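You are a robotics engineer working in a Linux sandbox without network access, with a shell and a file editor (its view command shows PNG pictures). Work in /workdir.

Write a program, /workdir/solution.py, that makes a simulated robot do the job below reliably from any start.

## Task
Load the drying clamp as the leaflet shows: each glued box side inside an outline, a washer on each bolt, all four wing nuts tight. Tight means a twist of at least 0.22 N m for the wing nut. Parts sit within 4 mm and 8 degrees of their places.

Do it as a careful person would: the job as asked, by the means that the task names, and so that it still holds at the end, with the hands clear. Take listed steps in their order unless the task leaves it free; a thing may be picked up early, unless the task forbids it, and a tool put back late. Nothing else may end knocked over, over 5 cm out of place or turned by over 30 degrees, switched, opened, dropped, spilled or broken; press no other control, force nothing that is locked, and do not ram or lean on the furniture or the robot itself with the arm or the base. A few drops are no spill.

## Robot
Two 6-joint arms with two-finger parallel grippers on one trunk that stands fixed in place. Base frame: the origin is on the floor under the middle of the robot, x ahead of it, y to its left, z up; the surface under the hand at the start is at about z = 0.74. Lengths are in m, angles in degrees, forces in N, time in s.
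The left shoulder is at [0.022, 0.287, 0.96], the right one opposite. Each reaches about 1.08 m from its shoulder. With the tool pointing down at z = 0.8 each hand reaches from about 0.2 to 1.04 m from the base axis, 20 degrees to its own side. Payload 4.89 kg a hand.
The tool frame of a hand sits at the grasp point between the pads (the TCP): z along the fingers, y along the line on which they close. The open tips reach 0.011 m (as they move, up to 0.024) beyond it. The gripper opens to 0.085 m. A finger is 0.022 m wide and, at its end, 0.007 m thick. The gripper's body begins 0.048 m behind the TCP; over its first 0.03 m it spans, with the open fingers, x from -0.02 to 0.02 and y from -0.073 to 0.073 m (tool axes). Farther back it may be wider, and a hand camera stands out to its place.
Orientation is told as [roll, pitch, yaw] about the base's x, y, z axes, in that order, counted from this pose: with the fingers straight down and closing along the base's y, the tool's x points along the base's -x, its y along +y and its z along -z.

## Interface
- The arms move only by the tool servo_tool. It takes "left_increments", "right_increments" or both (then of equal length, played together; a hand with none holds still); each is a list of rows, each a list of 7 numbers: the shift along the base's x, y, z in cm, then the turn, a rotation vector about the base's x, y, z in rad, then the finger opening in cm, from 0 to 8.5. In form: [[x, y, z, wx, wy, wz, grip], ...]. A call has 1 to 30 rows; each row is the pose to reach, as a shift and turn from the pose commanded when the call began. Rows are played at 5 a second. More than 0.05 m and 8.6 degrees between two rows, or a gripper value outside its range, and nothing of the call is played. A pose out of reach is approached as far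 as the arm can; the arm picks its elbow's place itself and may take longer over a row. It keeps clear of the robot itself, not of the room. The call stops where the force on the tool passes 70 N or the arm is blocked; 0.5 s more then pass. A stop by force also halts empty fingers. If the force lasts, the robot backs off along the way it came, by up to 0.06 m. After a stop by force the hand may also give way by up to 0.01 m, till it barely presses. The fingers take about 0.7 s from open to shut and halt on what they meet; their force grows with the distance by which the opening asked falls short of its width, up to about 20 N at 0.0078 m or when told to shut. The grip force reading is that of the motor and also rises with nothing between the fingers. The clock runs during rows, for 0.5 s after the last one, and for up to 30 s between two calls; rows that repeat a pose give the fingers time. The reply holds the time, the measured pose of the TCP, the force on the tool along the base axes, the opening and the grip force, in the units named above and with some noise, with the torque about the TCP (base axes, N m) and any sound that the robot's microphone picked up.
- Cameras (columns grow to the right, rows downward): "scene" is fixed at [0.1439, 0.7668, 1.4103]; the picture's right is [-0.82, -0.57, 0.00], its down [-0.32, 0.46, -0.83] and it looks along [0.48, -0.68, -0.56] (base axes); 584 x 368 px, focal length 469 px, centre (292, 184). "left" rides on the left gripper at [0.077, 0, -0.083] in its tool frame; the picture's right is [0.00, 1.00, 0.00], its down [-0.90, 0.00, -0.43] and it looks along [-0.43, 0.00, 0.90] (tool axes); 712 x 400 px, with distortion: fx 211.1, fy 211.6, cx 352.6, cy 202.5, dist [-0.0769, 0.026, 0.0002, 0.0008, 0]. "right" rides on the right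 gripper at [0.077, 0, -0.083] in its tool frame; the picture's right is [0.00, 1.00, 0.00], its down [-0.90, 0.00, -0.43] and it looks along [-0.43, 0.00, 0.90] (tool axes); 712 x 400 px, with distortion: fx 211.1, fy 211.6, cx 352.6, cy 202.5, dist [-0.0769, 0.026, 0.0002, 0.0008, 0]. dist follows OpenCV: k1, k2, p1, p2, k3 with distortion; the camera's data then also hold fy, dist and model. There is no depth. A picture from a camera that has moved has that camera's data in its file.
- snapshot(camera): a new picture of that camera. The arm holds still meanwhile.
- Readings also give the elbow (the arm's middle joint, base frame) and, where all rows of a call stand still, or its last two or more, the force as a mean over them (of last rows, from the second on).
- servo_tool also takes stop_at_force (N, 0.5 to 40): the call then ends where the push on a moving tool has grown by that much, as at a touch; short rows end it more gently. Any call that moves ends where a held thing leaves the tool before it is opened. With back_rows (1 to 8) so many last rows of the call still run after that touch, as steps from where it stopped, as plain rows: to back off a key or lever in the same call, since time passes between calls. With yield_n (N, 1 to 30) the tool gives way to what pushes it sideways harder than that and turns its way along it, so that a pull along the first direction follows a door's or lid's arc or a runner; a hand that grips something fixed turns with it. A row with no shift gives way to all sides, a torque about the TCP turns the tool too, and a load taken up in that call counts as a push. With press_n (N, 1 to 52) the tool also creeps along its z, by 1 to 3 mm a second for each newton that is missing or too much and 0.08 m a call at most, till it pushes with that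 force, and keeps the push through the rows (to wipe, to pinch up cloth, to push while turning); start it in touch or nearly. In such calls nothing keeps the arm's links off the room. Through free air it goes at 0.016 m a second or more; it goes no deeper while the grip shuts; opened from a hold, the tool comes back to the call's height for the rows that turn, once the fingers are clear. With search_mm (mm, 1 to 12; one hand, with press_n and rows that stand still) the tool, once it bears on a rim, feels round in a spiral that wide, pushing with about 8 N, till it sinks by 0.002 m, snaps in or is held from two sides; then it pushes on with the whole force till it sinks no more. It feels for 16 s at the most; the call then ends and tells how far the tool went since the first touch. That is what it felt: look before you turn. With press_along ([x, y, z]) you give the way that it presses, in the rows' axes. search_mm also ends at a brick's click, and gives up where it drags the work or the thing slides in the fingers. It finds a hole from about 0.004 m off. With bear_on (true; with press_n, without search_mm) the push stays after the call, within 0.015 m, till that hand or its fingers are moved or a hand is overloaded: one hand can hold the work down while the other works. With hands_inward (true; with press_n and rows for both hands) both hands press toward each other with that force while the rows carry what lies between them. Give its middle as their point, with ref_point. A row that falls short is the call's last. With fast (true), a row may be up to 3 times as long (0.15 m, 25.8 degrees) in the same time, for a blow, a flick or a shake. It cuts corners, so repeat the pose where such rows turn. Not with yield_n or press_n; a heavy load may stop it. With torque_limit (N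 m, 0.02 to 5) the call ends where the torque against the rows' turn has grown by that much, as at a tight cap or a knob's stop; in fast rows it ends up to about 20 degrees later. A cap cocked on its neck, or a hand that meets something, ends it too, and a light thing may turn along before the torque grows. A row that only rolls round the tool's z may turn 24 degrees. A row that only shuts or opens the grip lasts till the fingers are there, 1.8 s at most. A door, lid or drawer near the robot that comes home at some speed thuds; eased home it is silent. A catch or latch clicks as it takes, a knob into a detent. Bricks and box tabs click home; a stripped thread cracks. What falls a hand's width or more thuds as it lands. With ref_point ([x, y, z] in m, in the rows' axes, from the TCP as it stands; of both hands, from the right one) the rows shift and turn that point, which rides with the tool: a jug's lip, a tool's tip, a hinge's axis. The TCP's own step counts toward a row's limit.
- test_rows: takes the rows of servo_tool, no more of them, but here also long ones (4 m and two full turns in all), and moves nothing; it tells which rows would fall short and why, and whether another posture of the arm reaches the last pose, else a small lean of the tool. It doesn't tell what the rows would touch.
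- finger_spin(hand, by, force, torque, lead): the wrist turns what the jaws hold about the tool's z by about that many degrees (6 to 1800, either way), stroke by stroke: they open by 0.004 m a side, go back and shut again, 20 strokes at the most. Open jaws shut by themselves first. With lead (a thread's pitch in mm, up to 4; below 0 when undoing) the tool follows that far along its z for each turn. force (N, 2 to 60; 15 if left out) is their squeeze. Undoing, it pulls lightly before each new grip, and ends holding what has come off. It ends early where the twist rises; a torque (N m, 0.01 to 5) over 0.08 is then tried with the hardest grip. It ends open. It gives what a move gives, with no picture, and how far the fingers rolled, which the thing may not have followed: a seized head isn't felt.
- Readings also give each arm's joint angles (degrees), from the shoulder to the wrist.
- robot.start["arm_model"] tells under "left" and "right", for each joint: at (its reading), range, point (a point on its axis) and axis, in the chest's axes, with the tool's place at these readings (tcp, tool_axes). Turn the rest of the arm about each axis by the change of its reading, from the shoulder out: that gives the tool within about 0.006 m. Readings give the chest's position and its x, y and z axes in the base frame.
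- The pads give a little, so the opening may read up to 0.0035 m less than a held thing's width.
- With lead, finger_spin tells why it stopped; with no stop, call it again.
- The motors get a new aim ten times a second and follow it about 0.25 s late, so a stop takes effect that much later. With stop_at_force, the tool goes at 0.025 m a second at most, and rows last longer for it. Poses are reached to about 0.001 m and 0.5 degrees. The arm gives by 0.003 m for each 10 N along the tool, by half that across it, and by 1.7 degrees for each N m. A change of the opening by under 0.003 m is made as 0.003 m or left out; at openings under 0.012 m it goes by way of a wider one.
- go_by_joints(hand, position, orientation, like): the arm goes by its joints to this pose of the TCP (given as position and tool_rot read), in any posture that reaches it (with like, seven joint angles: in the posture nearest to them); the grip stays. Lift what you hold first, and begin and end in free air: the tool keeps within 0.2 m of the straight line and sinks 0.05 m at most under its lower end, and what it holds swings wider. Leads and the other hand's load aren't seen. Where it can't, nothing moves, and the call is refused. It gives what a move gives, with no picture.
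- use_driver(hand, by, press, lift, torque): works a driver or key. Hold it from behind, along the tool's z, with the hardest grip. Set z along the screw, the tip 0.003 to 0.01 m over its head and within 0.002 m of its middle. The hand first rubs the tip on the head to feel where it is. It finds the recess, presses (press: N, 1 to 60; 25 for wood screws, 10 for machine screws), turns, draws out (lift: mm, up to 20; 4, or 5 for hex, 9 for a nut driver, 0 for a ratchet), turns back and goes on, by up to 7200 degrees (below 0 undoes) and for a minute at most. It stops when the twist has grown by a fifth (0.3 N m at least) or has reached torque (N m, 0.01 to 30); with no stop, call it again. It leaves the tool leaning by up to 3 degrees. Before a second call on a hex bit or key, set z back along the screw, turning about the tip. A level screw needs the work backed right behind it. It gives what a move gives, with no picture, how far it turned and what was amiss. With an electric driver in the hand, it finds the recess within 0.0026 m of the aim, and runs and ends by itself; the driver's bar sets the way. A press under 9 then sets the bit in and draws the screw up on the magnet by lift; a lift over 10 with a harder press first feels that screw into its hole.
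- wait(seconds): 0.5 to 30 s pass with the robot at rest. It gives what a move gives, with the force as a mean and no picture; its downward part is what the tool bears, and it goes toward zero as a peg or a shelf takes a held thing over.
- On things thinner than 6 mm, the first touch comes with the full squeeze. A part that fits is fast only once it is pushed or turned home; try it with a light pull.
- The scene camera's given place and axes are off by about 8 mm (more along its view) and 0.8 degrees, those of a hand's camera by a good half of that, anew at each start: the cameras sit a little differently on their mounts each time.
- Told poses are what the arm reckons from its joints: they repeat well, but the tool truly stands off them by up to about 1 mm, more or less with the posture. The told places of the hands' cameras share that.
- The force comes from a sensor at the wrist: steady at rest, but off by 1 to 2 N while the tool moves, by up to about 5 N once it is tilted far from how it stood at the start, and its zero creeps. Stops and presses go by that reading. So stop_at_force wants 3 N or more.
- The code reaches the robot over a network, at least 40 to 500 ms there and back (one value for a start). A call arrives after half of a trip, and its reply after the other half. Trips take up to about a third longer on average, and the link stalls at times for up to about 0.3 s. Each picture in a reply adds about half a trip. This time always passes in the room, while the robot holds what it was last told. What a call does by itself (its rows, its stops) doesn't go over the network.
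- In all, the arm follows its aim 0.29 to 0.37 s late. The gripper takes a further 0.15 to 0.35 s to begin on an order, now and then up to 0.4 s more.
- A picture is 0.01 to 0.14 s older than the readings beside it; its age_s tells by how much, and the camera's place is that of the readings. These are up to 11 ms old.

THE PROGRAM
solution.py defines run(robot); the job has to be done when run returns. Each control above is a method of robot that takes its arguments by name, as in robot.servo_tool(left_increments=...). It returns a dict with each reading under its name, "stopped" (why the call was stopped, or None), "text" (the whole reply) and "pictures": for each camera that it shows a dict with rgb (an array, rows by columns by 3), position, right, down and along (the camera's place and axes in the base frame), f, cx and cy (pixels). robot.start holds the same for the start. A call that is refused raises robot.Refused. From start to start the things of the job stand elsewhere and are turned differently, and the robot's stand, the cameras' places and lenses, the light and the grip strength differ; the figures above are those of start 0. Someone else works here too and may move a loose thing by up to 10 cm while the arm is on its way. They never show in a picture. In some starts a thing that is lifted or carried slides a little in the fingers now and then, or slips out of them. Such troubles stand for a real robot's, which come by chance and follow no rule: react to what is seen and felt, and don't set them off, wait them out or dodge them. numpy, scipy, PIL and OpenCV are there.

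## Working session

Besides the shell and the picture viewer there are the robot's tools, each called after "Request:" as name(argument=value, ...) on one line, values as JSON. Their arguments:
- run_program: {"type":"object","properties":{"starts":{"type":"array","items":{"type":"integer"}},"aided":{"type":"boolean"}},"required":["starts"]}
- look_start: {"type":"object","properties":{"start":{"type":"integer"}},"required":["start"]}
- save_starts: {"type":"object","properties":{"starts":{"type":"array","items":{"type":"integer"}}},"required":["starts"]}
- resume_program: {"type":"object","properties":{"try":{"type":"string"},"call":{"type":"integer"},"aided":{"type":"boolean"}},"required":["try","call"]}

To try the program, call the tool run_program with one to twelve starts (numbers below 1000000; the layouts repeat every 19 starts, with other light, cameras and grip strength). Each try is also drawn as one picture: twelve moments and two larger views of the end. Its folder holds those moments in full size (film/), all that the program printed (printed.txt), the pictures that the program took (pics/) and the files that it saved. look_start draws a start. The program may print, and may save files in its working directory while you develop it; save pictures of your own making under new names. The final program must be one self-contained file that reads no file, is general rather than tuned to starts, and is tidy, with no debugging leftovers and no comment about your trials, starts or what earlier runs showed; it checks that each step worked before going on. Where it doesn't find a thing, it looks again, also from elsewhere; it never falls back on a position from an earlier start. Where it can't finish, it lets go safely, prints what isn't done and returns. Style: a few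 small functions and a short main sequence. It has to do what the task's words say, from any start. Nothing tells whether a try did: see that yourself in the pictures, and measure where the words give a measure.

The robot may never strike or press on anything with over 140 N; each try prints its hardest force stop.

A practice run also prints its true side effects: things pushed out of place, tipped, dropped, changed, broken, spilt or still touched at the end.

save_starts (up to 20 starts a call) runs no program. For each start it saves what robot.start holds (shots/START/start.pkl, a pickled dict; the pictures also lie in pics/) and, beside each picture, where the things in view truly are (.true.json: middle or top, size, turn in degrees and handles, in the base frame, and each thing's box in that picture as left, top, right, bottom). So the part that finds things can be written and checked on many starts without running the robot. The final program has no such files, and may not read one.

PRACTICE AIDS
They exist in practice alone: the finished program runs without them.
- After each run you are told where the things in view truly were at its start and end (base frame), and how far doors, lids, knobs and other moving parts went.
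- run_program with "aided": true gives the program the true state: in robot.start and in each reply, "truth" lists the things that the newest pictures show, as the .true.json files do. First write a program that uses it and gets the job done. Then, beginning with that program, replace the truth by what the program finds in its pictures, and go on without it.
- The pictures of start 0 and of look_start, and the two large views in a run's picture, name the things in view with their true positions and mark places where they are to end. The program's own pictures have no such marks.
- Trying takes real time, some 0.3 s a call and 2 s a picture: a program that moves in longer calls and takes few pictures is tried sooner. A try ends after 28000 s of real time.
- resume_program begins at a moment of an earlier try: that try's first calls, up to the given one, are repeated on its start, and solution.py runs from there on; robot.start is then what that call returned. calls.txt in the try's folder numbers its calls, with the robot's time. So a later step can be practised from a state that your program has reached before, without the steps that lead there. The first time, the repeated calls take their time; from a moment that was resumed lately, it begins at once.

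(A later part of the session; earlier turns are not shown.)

View /workdir/v/a.png

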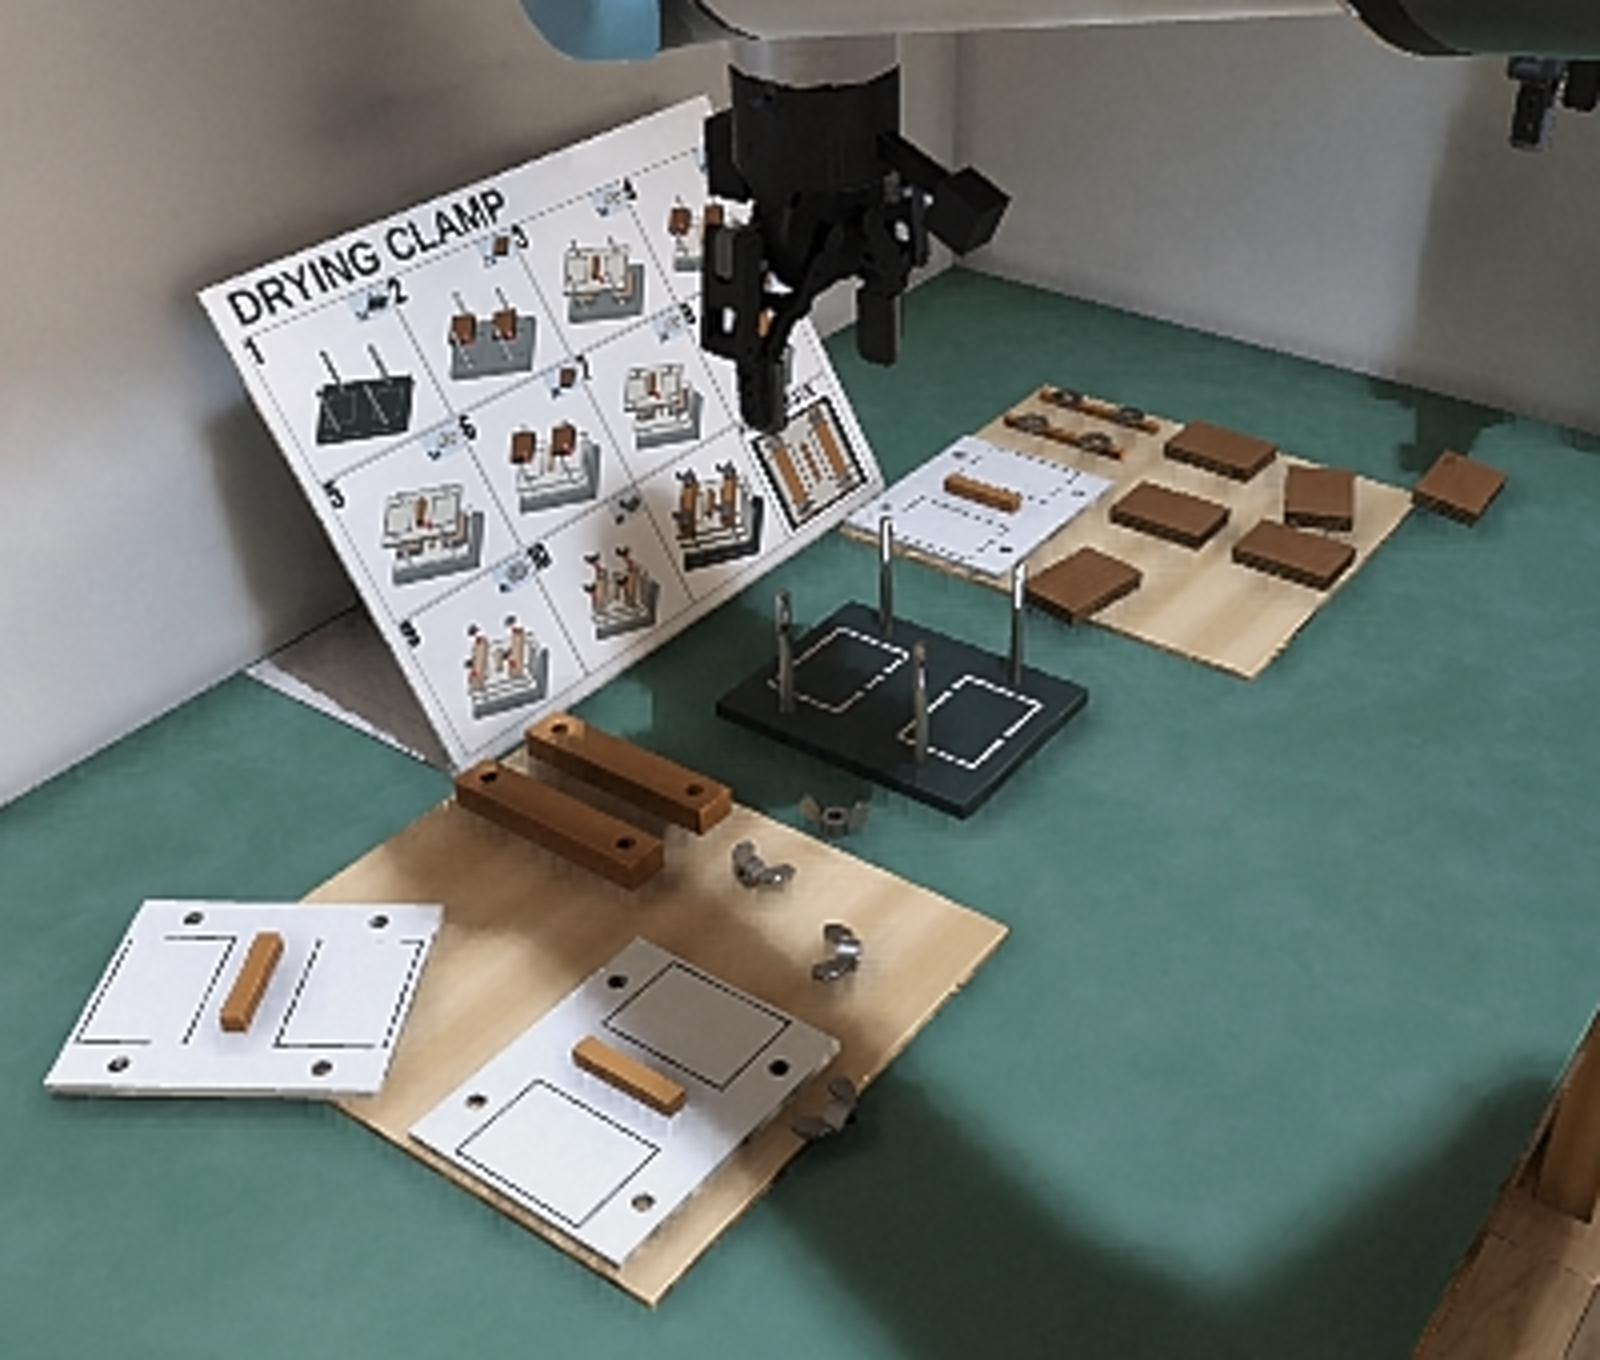

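View /workdir/v/b.png

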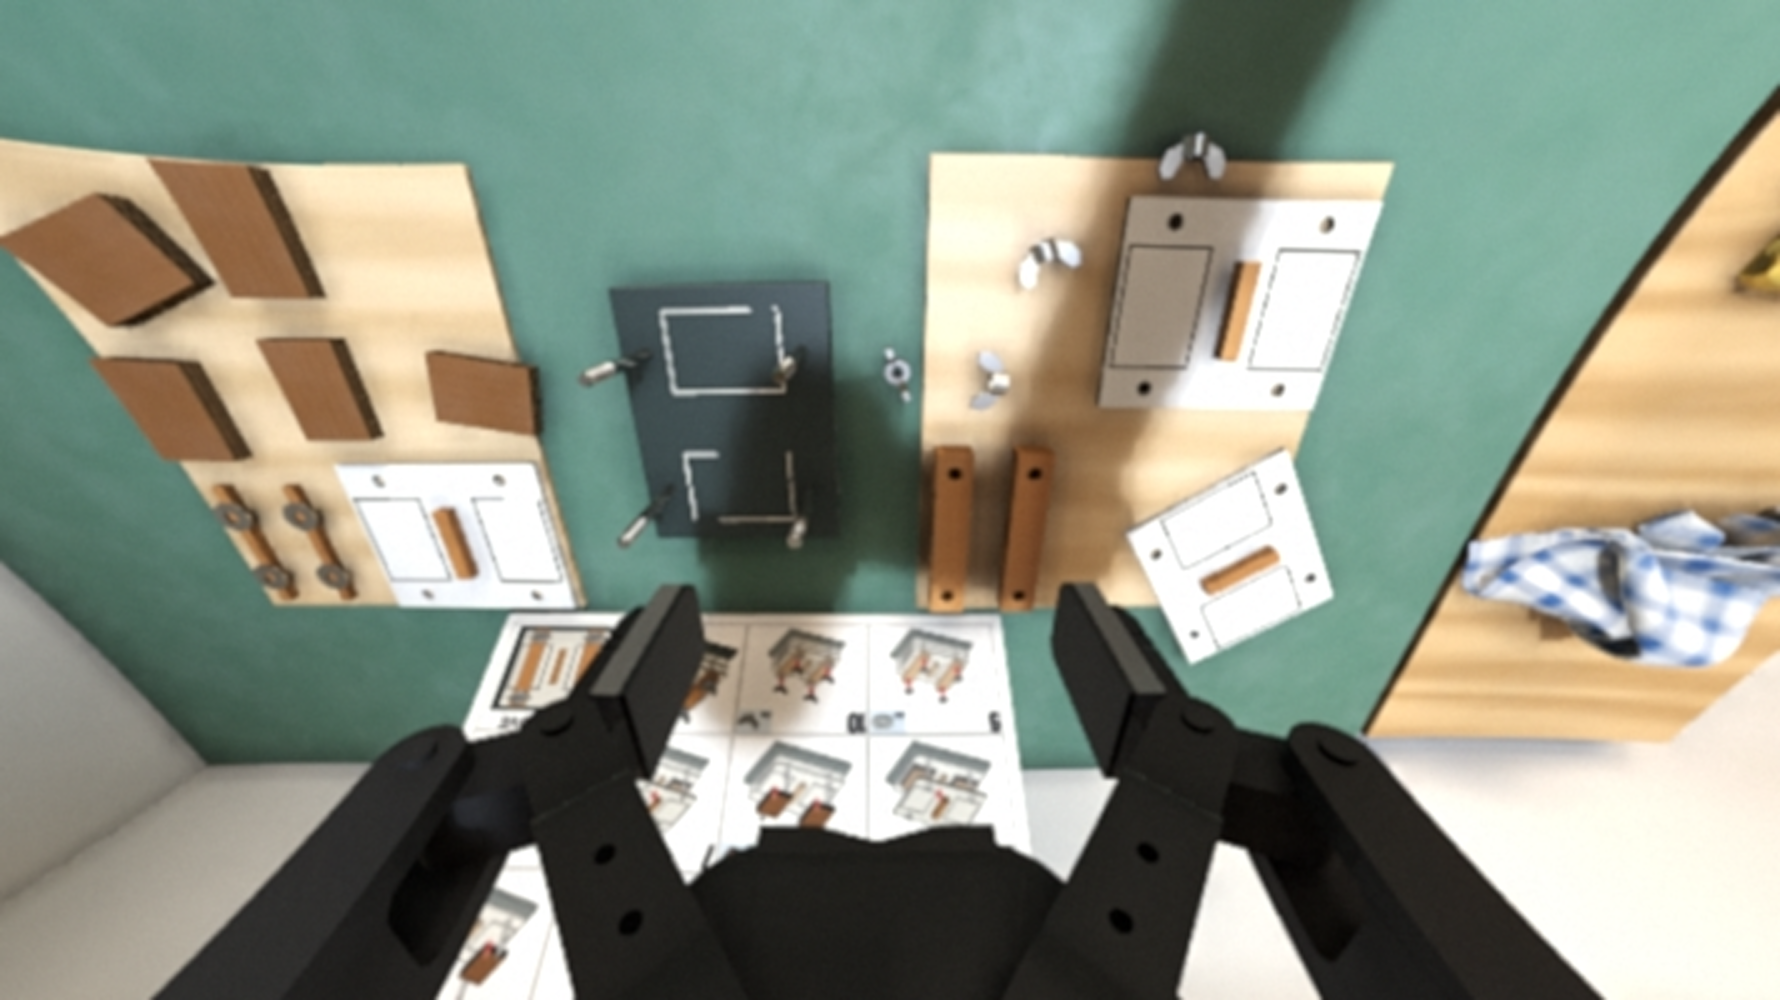

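```bash
cd /workdir; python3 -c "
import cv2,numpy as np
for name,rng in (('m1',range(0,6)),('m2',range(6,12)),('m3',range(12,19))):
    ims=[]
    for i in rng:
        im=cv2.imread(f'shots/{i}/pics/000_left.png')[0:300]
        im=cv2.resize(im,None,fx=1.35,fy=1.35,interpolation=cv2.INTER_CUBIC)
        cv2.putText(im,str(i),(5,25),0,0.9,(0,0,255),2)
        ims.append(im)
    if len(ims)%2: ims.append(ims[0]*0)
    cv2.imwrite(f'v/{name}.png',np.vstack([np.hstack(ims[k:k+2]) for k in range(0,len(ims),2)]))
"
python3 -c "
import json,glob,pickle
for i in range(19):
    seen={}
    for c in ('scene','left','right'):
        for t in json.load(open(f'/workdir/shots/{i}/pics/000_{c}.true.json'))['things']:
            seen[(t['name'],tuple(t['centre']))]=t
    s=pickle.load(open(f'/workdir/shots/{i}/start.pkl','rb'))
    print('==',i,s['left_position'],s['right_position'],s['chest position'])
    for nm in sorted(set(k[0] for k in seen)):
        print('  ',nm[-8:],' '.join('(%.3f %.3f %.3f y%d t%d)'%(*t['centre'],t['yaw'],t['tilt']) for k,t in sorted(seen.items()) if k[0]==nm))
"
```

```text
== 0 [0.6538, 0.112, 1.012] [0.4631, -0.3714, 1.0501] [0.0002, 0.0001, 0.9601]
   h batten (0.763 0.164 0.755 y-90 t0) (0.763 0.220 0.755 y-90 t0)
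   amp base (0.678 0.011 0.788 y-180 t0)
   box side (0.499 -0.437 0.749 y2 t8) (0.556 -0.278 0.752 y-90 t0) (0.575 -0.361 0.752 y-157 t0) (0.651 -0.278 0.752 y-90 t0) (0.655 -0.161 0.752 y-10 t0) (0.666 -0.385 0.752 y88 t0)
   washer (0.748 -0.392 0.755 y-90 t0) (0.748 -0.340 0.755 y-90 t0) (0.803 -0.392 0.755 y-90 t0) (0.803 -0.340 0.755 y-90 t0)
   ite caul (0.603 0.340 0.754 y-90 t0) (0.771 -0.220 0.754 y-90 t0) (0.797 0.398 0.754 y33 t0)
== 1 [0.6429, 0.1498, 1.0488] [0.4454, -0.3408, 0.984] [0.0, 0.0, 0.9602]
   h batten (0.735 0.217 0.755 y93 t0) (0.763 0.164 0.755 y-90 t0)
   amp base (0.705 0.013 0.788 y115 t0)
   box side (0.514 -0.438 0.750 y-67 t6) (0.556 -0.366 0.752 y-90 t0) (0.556 -0.190 0.752 y-90 t0) (0.651 -0.366 0.752 y-90 t0) (0.651 -0.278 0.752 y-90 t0) (0.651 -0.143 0.752 y-76 t0)
   washer (0.748 -0.392 0.755 y-90 t0) (0.748 -0.340 0.755 y-90 t0) (0.803 -0.392 0.755 y-90 t0) (0.803 -0.340 0.755 y-90 t0)
   ite caul (0.535 0.401 0.754 y-94 t0) (0.771 -0.220 0.754 y-90 t0) (0.790 0.316 0.754 y-176 t0)
== 2 [0.6876, 0.198, 0.9864] [0.4449, -0.3409, 1.0748] [0.0002, -0.0, 0.9598]
   h batten (0.813 0.164 0.755 y-90 t0) (0.813 0.220 0.755 y-90 t0)
   amp base (0.766 0.010 0.788 y-87 t0)
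   box side (0.578 -0.426 0.751 y-42 t7) (0.606 -0.278 0.752 y-90 t0) (0.606 -0.190 0.752 y-90 t0) (0.684 -0.403 0.752 y26 t0) (0.701 -0.278 0.752 y-90 t0) (0.709 -0.151 0.752 y-175 t0)
   washer (0.798 -0.392 0.755 y-90 t0) (0.798 -0.340 0.755 y-90 t0) (0.853 -0.392 0.755 y-90 t0) (0.853 -0.340 0.755 y-90 t0)
   ite caul (0.645 0.373 0.754 y94 t0) (0.821 -0.220 0.754 y-90 t0) (0.829 0.409 0.754 y-87 t0)
== 3 [0.5586, 0.0453, 1.066] [0.5436, -0.4369, 1.0767] [-0.0001, -0.0002, 0.96]
   h batten (0.863 0.064 0.755 y-90 t0) (0.863 0.120 0.755 y-90 t0)
   amp base (0.800 -0.092 0.788 y-171 t0)
   box side (0.625 -0.548 0.749 y126 t5) (0.656 -0.438 0.752 y-15 t0) (0.658 -0.271 0.752 y76 t0) (0.751 -0.378 0.752 y-90 t0) (0.753 -0.271 0.752 y-50 t0) (0.784 -0.449 0.752 y76 t0)
   washer (0.848 -0.492 0.755 y-90 t0) (0.848 -0.440 0.755 y-90 t0) (0.903 -0.492 0.755 y-90 t0) (0.903 -0.440 0.755 y-90 t0)
   ite caul (0.679 0.294 0.754 y-45 t0) (0.871 -0.320 0.754 y-90 t0) (0.901 0.250 0.754 y-157 t0)
== 4 [0.5451, 0.1307, 1.1118] [0.6127, -0.3505, 1.0658] [0.0, -0.0, 0.9599]
   h batten (0.763 0.164 0.755 y-90 t0) (0.763 0.220 0.755 y-90 t0)
   amp base (0.694 -0.003 0.788 y-92 t0)
   box side (0.549 -0.154 0.752 y-4 t0) (0.556 -0.366 0.752 y-90 t0) (0.556 -0.278 0.752 y-90 t0) (0.651 -0.393 0.752 y22 t0) (0.651 -0.278 0.752 y-90 t0) (0.651 -0.190 0.752 y-90 t0)
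   washer (0.748 -0.392 0.755 y-90 t0) (0.748 -0.340 0.755 y-90 t0) (0.803 -0.392 0.755 y-90 t0) (0.803 -0.340 0.755 y-90 t0)
   ite caul (0.552 0.396 0.754 y-120 t0) (0.771 -0.220 0.754 y-90 t0) (0.782 0.423 0.754 y-59 t3)
== 5 [0.5542, 0.0835, 1.059] [0.5311, -0.416, 1.0217] [0.0, -0.0001, 0.9601]
   h batten (0.763 0.164 0.755 y-90 t0) (0.763 0.220 0.755 y-90 t0)
   amp base (0.722 -0.009 0.788 y-88 t0)
   box side (0.448 -0.430 0.746 y-102 t0) (0.549 -0.161 0.752 y-177 t0) (0.556 -0.431 0.750 y166 t7) (0.645 -0.333 0.752 y-94 t0) (0.650 -0.163 0.752 y-12 t0) (0.658 -0.417 0.752 y-119 t0)
   washer (0.748 -0.392 0.755 y-90 t0) (0.748 -0.340 0.755 y-90 t0) (0.803 -0.392 0.755 y-90 t0) (0.803 -0.340 0.755 y-90 t0)
   ite caul (0.566 0.344 0.754 y-14 t0) (0.771 -0.220 0.754 y-90 t0) (0.804 0.400 0.754 y-5 t0)
== 6 [0.6443, 0.0555, 1.0106] [0.572, -0.5329, 1.0528] [-0.0001, 0.0, 0.96]
   h batten (0.798 0.011 0.749 y-88 t0) (0.813 0.064 0.755 y-90 t0)
   amp base (0.713 -0.117 0.788 y-17 t0)
   box side (0.592 -0.372 0.752 y-92 t0) (0.595 -0.284 0.752 y-92 t0) (0.623 -0.538 0.750 y112 t6) (0.687 -0.375 0.752 y-92 t0) (0.689 -0.287 0.752 y-92 t0) (0.709 -0.494 0.752 y0 t0)
   washer (0.780 -0.492 0.755 y-92 t0) (0.782 -0.440 0.755 y-92 t0) (0.835 -0.494 0.755 y-92 t0) (0.837 -0.442 0.755 y-92 t0)
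   ite caul (0.590 0.279 0.754 y58 t0) (0.809 -0.320 0.754 y-92 t0) (0.843 0.288 0.754 y-81 t0)
== 7 [0.6436, 0.063, 0.9866] [0.4772, -0.3963, 1.0711] [0.0003, -0.0, 0.96]
   h batten (0.695 0.084 0.753 y-90 t19) (0.713 0.170 0.755 y-90 t0)
   amp base (0.615 -0.058 0.788 y179 t0)
   box side (0.492 -0.349 0.752 y-64 t0) (0.492 -0.213 0.752 y-84 t0) (0.497 -0.486 0.750 y-103 t7) (0.576 -0.337 0.752 y-7 t0) (0.615 -0.477 0.751 y-141 t7) (0.618 -0.193 0.752 y5 t0)
   washer (0.698 -0.442 0.755 y-90 t0) (0.698 -0.390 0.755 y-90 t0) (0.753 -0.442 0.755 y-90 t0) (0.753 -0.390 0.755 y-90 t0)
   ite caul (0.532 0.333 0.754 y-44 t0) (0.721 -0.270 0.754 y-90 t0) (0.767 0.352 0.754 y128 t0)
== 8 [0.5535, 0.0895, 1.051] [0.5088, -0.3556, 1.0595] [0.0001, -0.0001, 0.96]
   h batten (0.830 0.127 0.749 y-91 t0) (0.861 0.221 0.755 y-90 t0)
   amp base (0.829 0.003 0.788 y-89 t0)
   box side (0.600 -0.391 0.750 y-66 t6) (0.649 -0.269 0.752 y-107 t0) (0.656 -0.190 0.752 y-90 t0) (0.746 -0.151 0.752 y-136 t0) (0.751 -0.278 0.752 y-90 t0) (0.773 -0.364 0.752 y-176 t0)
   washer (0.848 -0.392 0.755 y-90 t0) (0.848 -0.340 0.755 y-90 t0) (0.903 -0.392 0.755 y-90 t0) (0.903 -0.340 0.755 y-90 t0)
   ite caul (0.681 0.375 0.754 y-12 t0) (0.871 -0.220 0.754 y-90 t0) (0.896 0.401 0.754 y133 t0)
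== 9 [0.5572, 0.0645, 1.0666] [0.5137, -0.3916, 1.0898] [0.0, -0.0, 0.9601]
   h batten (0.827 0.180 0.755 y41 t0) (0.872 -0.001 0.749 y-176 t0)
   amp base (0.725 -0.027 0.788 y5 t0)
   box side (0.487 -0.395 0.746 y-104 t0) (0.653 -0.295 0.752 y-90 t0) (0.653 -0.207 0.752 y-90 t0) (0.748 -0.294 0.752 y-90 t0) (0.748 -0.206 0.752 y-90 t0) (0.775 -0.388 0.752 y-72 t0)
   washer (0.845 -0.408 0.755 y-90 t0) (0.845 -0.356 0.755 y-90 t0) (0.900 -0.408 0.755 y-90 t0) (0.900 -0.356 0.755 y-90 t0)
   ite caul (0.626 0.371 0.754 y125 t0) (0.868 -0.236 0.754 y-90 t0) (0.910 0.407 0.754 y65 t0)
== 10 [0.4716, 0.0524, 1.1074] [0.5529, -0.3959, 1.0363] [0.0002, 0.0, 0.9599]
   h batten (0.763 0.164 0.755 y-90 t0) (0.763 0.220 0.755 y-90 t0)
   amp base (0.697 -0.012 0.788 y-87 t0)
   box side (0.482 -0.393 0.749 y-39 t4) (0.556 -0.190 0.752 y-90 t0) (0.569 -0.281 0.752 y164 t0) (0.651 -0.278 0.752 y-90 t0) (0.651 -0.163 0.752 y-118 t0) (0.670 -0.422 0.752 y-55 t8)
   washer (0.748 -0.392 0.755 y-90 t0) (0.748 -0.340 0.755 y-90 t0) (0.803 -0.392 0.755 y-90 t0) (0.803 -0.340 0.755 y-90 t0)
   ite caul (0.571 0.398 0.754 y77 t0) (0.759 0.359 0.754 y-91 t0) (0.771 -0.220 0.754 y-90 t0)
== 11 [0.54, 0.1496, 1.0402] [0.5241, -0.3049, 1.0289] [0.0001, 0.0001, 0.9598]
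   h batten (0.763 0.164 0.755 y-90 t0) (0.763 0.220 0.755 y-90 t0)
   amp base (0.712 -0.002 0.788 y-163 t0)
   box side (0.541 -0.174 0.752 y-108 t0) (0.556 -0.278 0.752 y-90 t0) (0.579 -0.438 0.750 y-28 t6) (0.651 -0.278 0.752 y-90 t0) (0.651 -0.190 0.752 y-90 t0) (0.684 -0.428 0.751 y26 t7)
   washer (0.748 -0.392 0.755 y-90 t0) (0.748 -0.340 0.755 y-90 t0) (0.803 -0.392 0.755 y-90 t0) (0.803 -0.340 0.755 y-90 t0)
   ite caul (0.603 0.340 0.754 y-90 t0) (0.771 -0.220 0.754 y-90 t0) (0.771 0.416 0.754 y-104 t0)
== 12 [0.5402, 0.1494, 1.0231] [0.4646, -0.3131, 1.0755] [-0.0002, -0.0001, 0.96]
   h batten (0.863 0.164 0.755 y-90 t0) (0.863 0.220 0.755 y-90 t0)
   amp base (0.805 0.020 0.788 y-88 t0)
   box side (0.618 -0.411 0.752 y-126 t9) (0.649 -0.271 0.752 y-93 t0) (0.653 -0.167 0.752 y29 t0) (0.744 -0.276 0.752 y-93 t0) (0.749 -0.155 0.752 y-151 t0) (0.751 -0.389 0.752 y137 t0)
   washer (0.836 -0.395 0.755 y-93 t0) (0.838 -0.343 0.755 y-93 t0) (0.891 -0.397 0.755 y-93 t0) (0.893 -0.345 0.755 y-93 t0)
   ite caul (0.696 0.396 0.754 y94 t0) (0.867 -0.223 0.754 y-93 t0) (0.931 0.405 0.754 y145 t0)
== 13 [0.5598, 0.0289, 1.0633] [0.5293, -0.5111, 1.0693] [-0.0001, 0.0001, 0.9601]
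   h batten (0.713 0.114 0.755 y-90 t0) (0.713 0.170 0.755 y-90 t0)
   amp base (0.616 -0.021 0.788 y-159 t0)
   box side (0.494 -0.475 0.752 y146 t0) (0.496 -0.336 0.752 y-93 t0) (0.501 -0.248 0.752 y-93 t0) (0.575 -0.364 0.752 y-173 t0) (0.579 -0.271 0.752 y-171 t0) (0.596 -0.465 0.752 y105 t0)
   washer (0.682 -0.460 0.755 y-93 t0) (0.685 -0.408 0.755 y-93 t0) (0.737 -0.463 0.755 y-93 t0) (0.740 -0.411 0.755 y-93 t0)
   ite caul (0.511 0.333 0.754 y-36 t0) (0.713 0.290 0.754 y-90 t0) (0.714 -0.289 0.754 y-93 t0)
== 14 [0.6025, 0.1534, 1.0225] [0.5554, -0.336, 1.0454] [-0.0, 0.0002, 0.96]
   h batten (0.863 0.164 0.755 y-90 t0) (0.863 0.220 0.755 y-90 t0)
   amp base (0.763 -0.014 0.788 y-36 t0)
   box side (0.631 -0.397 0.752 y-47 t0) (0.656 -0.278 0.752 y-90 t0) (0.656 -0.190 0.752 y-90 t0) (0.730 -0.381 0.752 y-179 t0) (0.751 -0.278 0.752 y-90 t0) (0.751 -0.190 0.752 y-90 t0)
   washer (0.848 -0.392 0.755 y-90 t0) (0.848 -0.340 0.755 y-90 t0) (0.903 -0.392 0.755 y-90 t0) (0.903 -0.340 0.755 y-90 t0)
   ite caul (0.651 0.382 0.754 y12 t0) (0.871 -0.220 0.754 y-90 t0) (0.943 0.389 0.754 y116 t4)
== 15 [0.6987, 0.1835, 0.9828] [0.6143, -0.4223, 1.0571] [-0.0001, 0.0002, 0.9601]
   h batten (0.813 0.164 0.755 y-90 t0) (0.813 0.220 0.755 y-90 t0)
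   amp base (0.751 0.018 0.788 y175 t0)
   box side (0.550 -0.402 0.750 y7 t9) (0.593 -0.150 0.752 y125 t0) (0.606 -0.278 0.752 y-90 t0) (0.698 -0.169 0.752 y-118 t0) (0.701 -0.366 0.752 y-90 t0) (0.701 -0.278 0.752 y-90 t0)
   washer (0.798 -0.392 0.755 y-90 t0) (0.798 -0.340 0.755 y-90 t0) (0.853 -0.392 0.755 y-90 t0) (0.853 -0.340 0.755 y-90 t0)
   ite caul (0.601 0.366 0.754 y-145 t0) (0.821 -0.220 0.754 y-90 t0) (0.851 0.405 0.754 y-47 t0)
== 16 [0.5428, 0.1406, 1.0064] [0.5711, -0.4382, 1.0833] [-0.0001, 0.0002, 0.96]
   h batten (0.813 0.164 0.755 y-90 t0) (0.813 0.220 0.755 y-90 t0)
   amp base (0.728 0.014 0.788 y5 t0)
   box side (0.508 -0.404 0.746 y168 t0) (0.606 -0.366 0.752 y-90 t0) (0.606 -0.190 0.752 y-90 t0) (0.691 -0.429 0.751 y21 t7) (0.701 -0.278 0.752 y-90 t0) (0.701 -0.190 0.752 y-90 t0)
   washer (0.798 -0.392 0.755 y-90 t0) (0.798 -0.340 0.755 y-90 t0) (0.853 -0.392 0.755 y-90 t0) (0.853 -0.340 0.755 y-90 t0)
   ite caul (0.565 0.337 0.754 y52 t3) (0.821 -0.220 0.754 y-90 t0) (0.873 0.342 0.754 y-168 t0)
== 17 [0.5934, 0.0655, 1.0423] [0.6215, -0.4717, 1.0702] [-0.0001, -0.0001, 0.96]
   h batten (0.785 0.045 0.749 y62 t0) (0.813 0.170 0.755 y-90 t0)
   amp base (0.688 -0.061 0.788 y169 t0)
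   box side (0.606 -0.328 0.752 y-90 t0) (0.606 -0.240 0.752 y-90 t0) (0.607 -0.453 0.752 y179 t0) (0.701 -0.328 0.752 y-90 t0) (0.701 -0.240 0.752 y-90 t0) (0.726 -0.444 0.752 y38 t0)
   washer (0.798 -0.442 0.755 y-90 t0) (0.798 -0.390 0.755 y-90 t0) (0.853 -0.442 0.755 y-90 t0) (0.853 -0.390 0.755 y-90 t0)
   ite caul (0.586 0.338 0.754 y-21 t0) (0.821 -0.270 0.754 y-90 t0) (0.867 0.358 0.754 y-56 t0)
== 18 [0.5439, 0.1356, 1.0404] [0.5822, -0.3529, 1.0531] [-0.0, 0.0001, 0.96]
   h batten (0.952 0.159 0.755 y-92 t0) (0.954 0.215 0.755 y-92 t0)
   amp base (0.837 -0.020 0.788 y-90 t0)
   box side (0.705 -0.404 0.751 y-130 t6) (0.756 -0.278 0.752 y-90 t0) (0.769 -0.167 0.752 y173 t0) (0.851 -0.278 0.752 y-90 t0) (0.851 -0.190 0.752 y-90 t0) (0.882 -0.397 0.752 y137 t0)
   washer (0.948 -0.392 0.755 y-90 t0) (0.948 -0.340 0.755 y-90 t0) (1.003 -0.393 0.755 y-90 t0) (1.003 -0.341 0.755 y-90 t0)
   ite caul (0.766 0.400 0.754 y-56 t0) (0.971 -0.220 0.754 y-90 t0) (0.981 0.408 0.754 y-51 t0)
```

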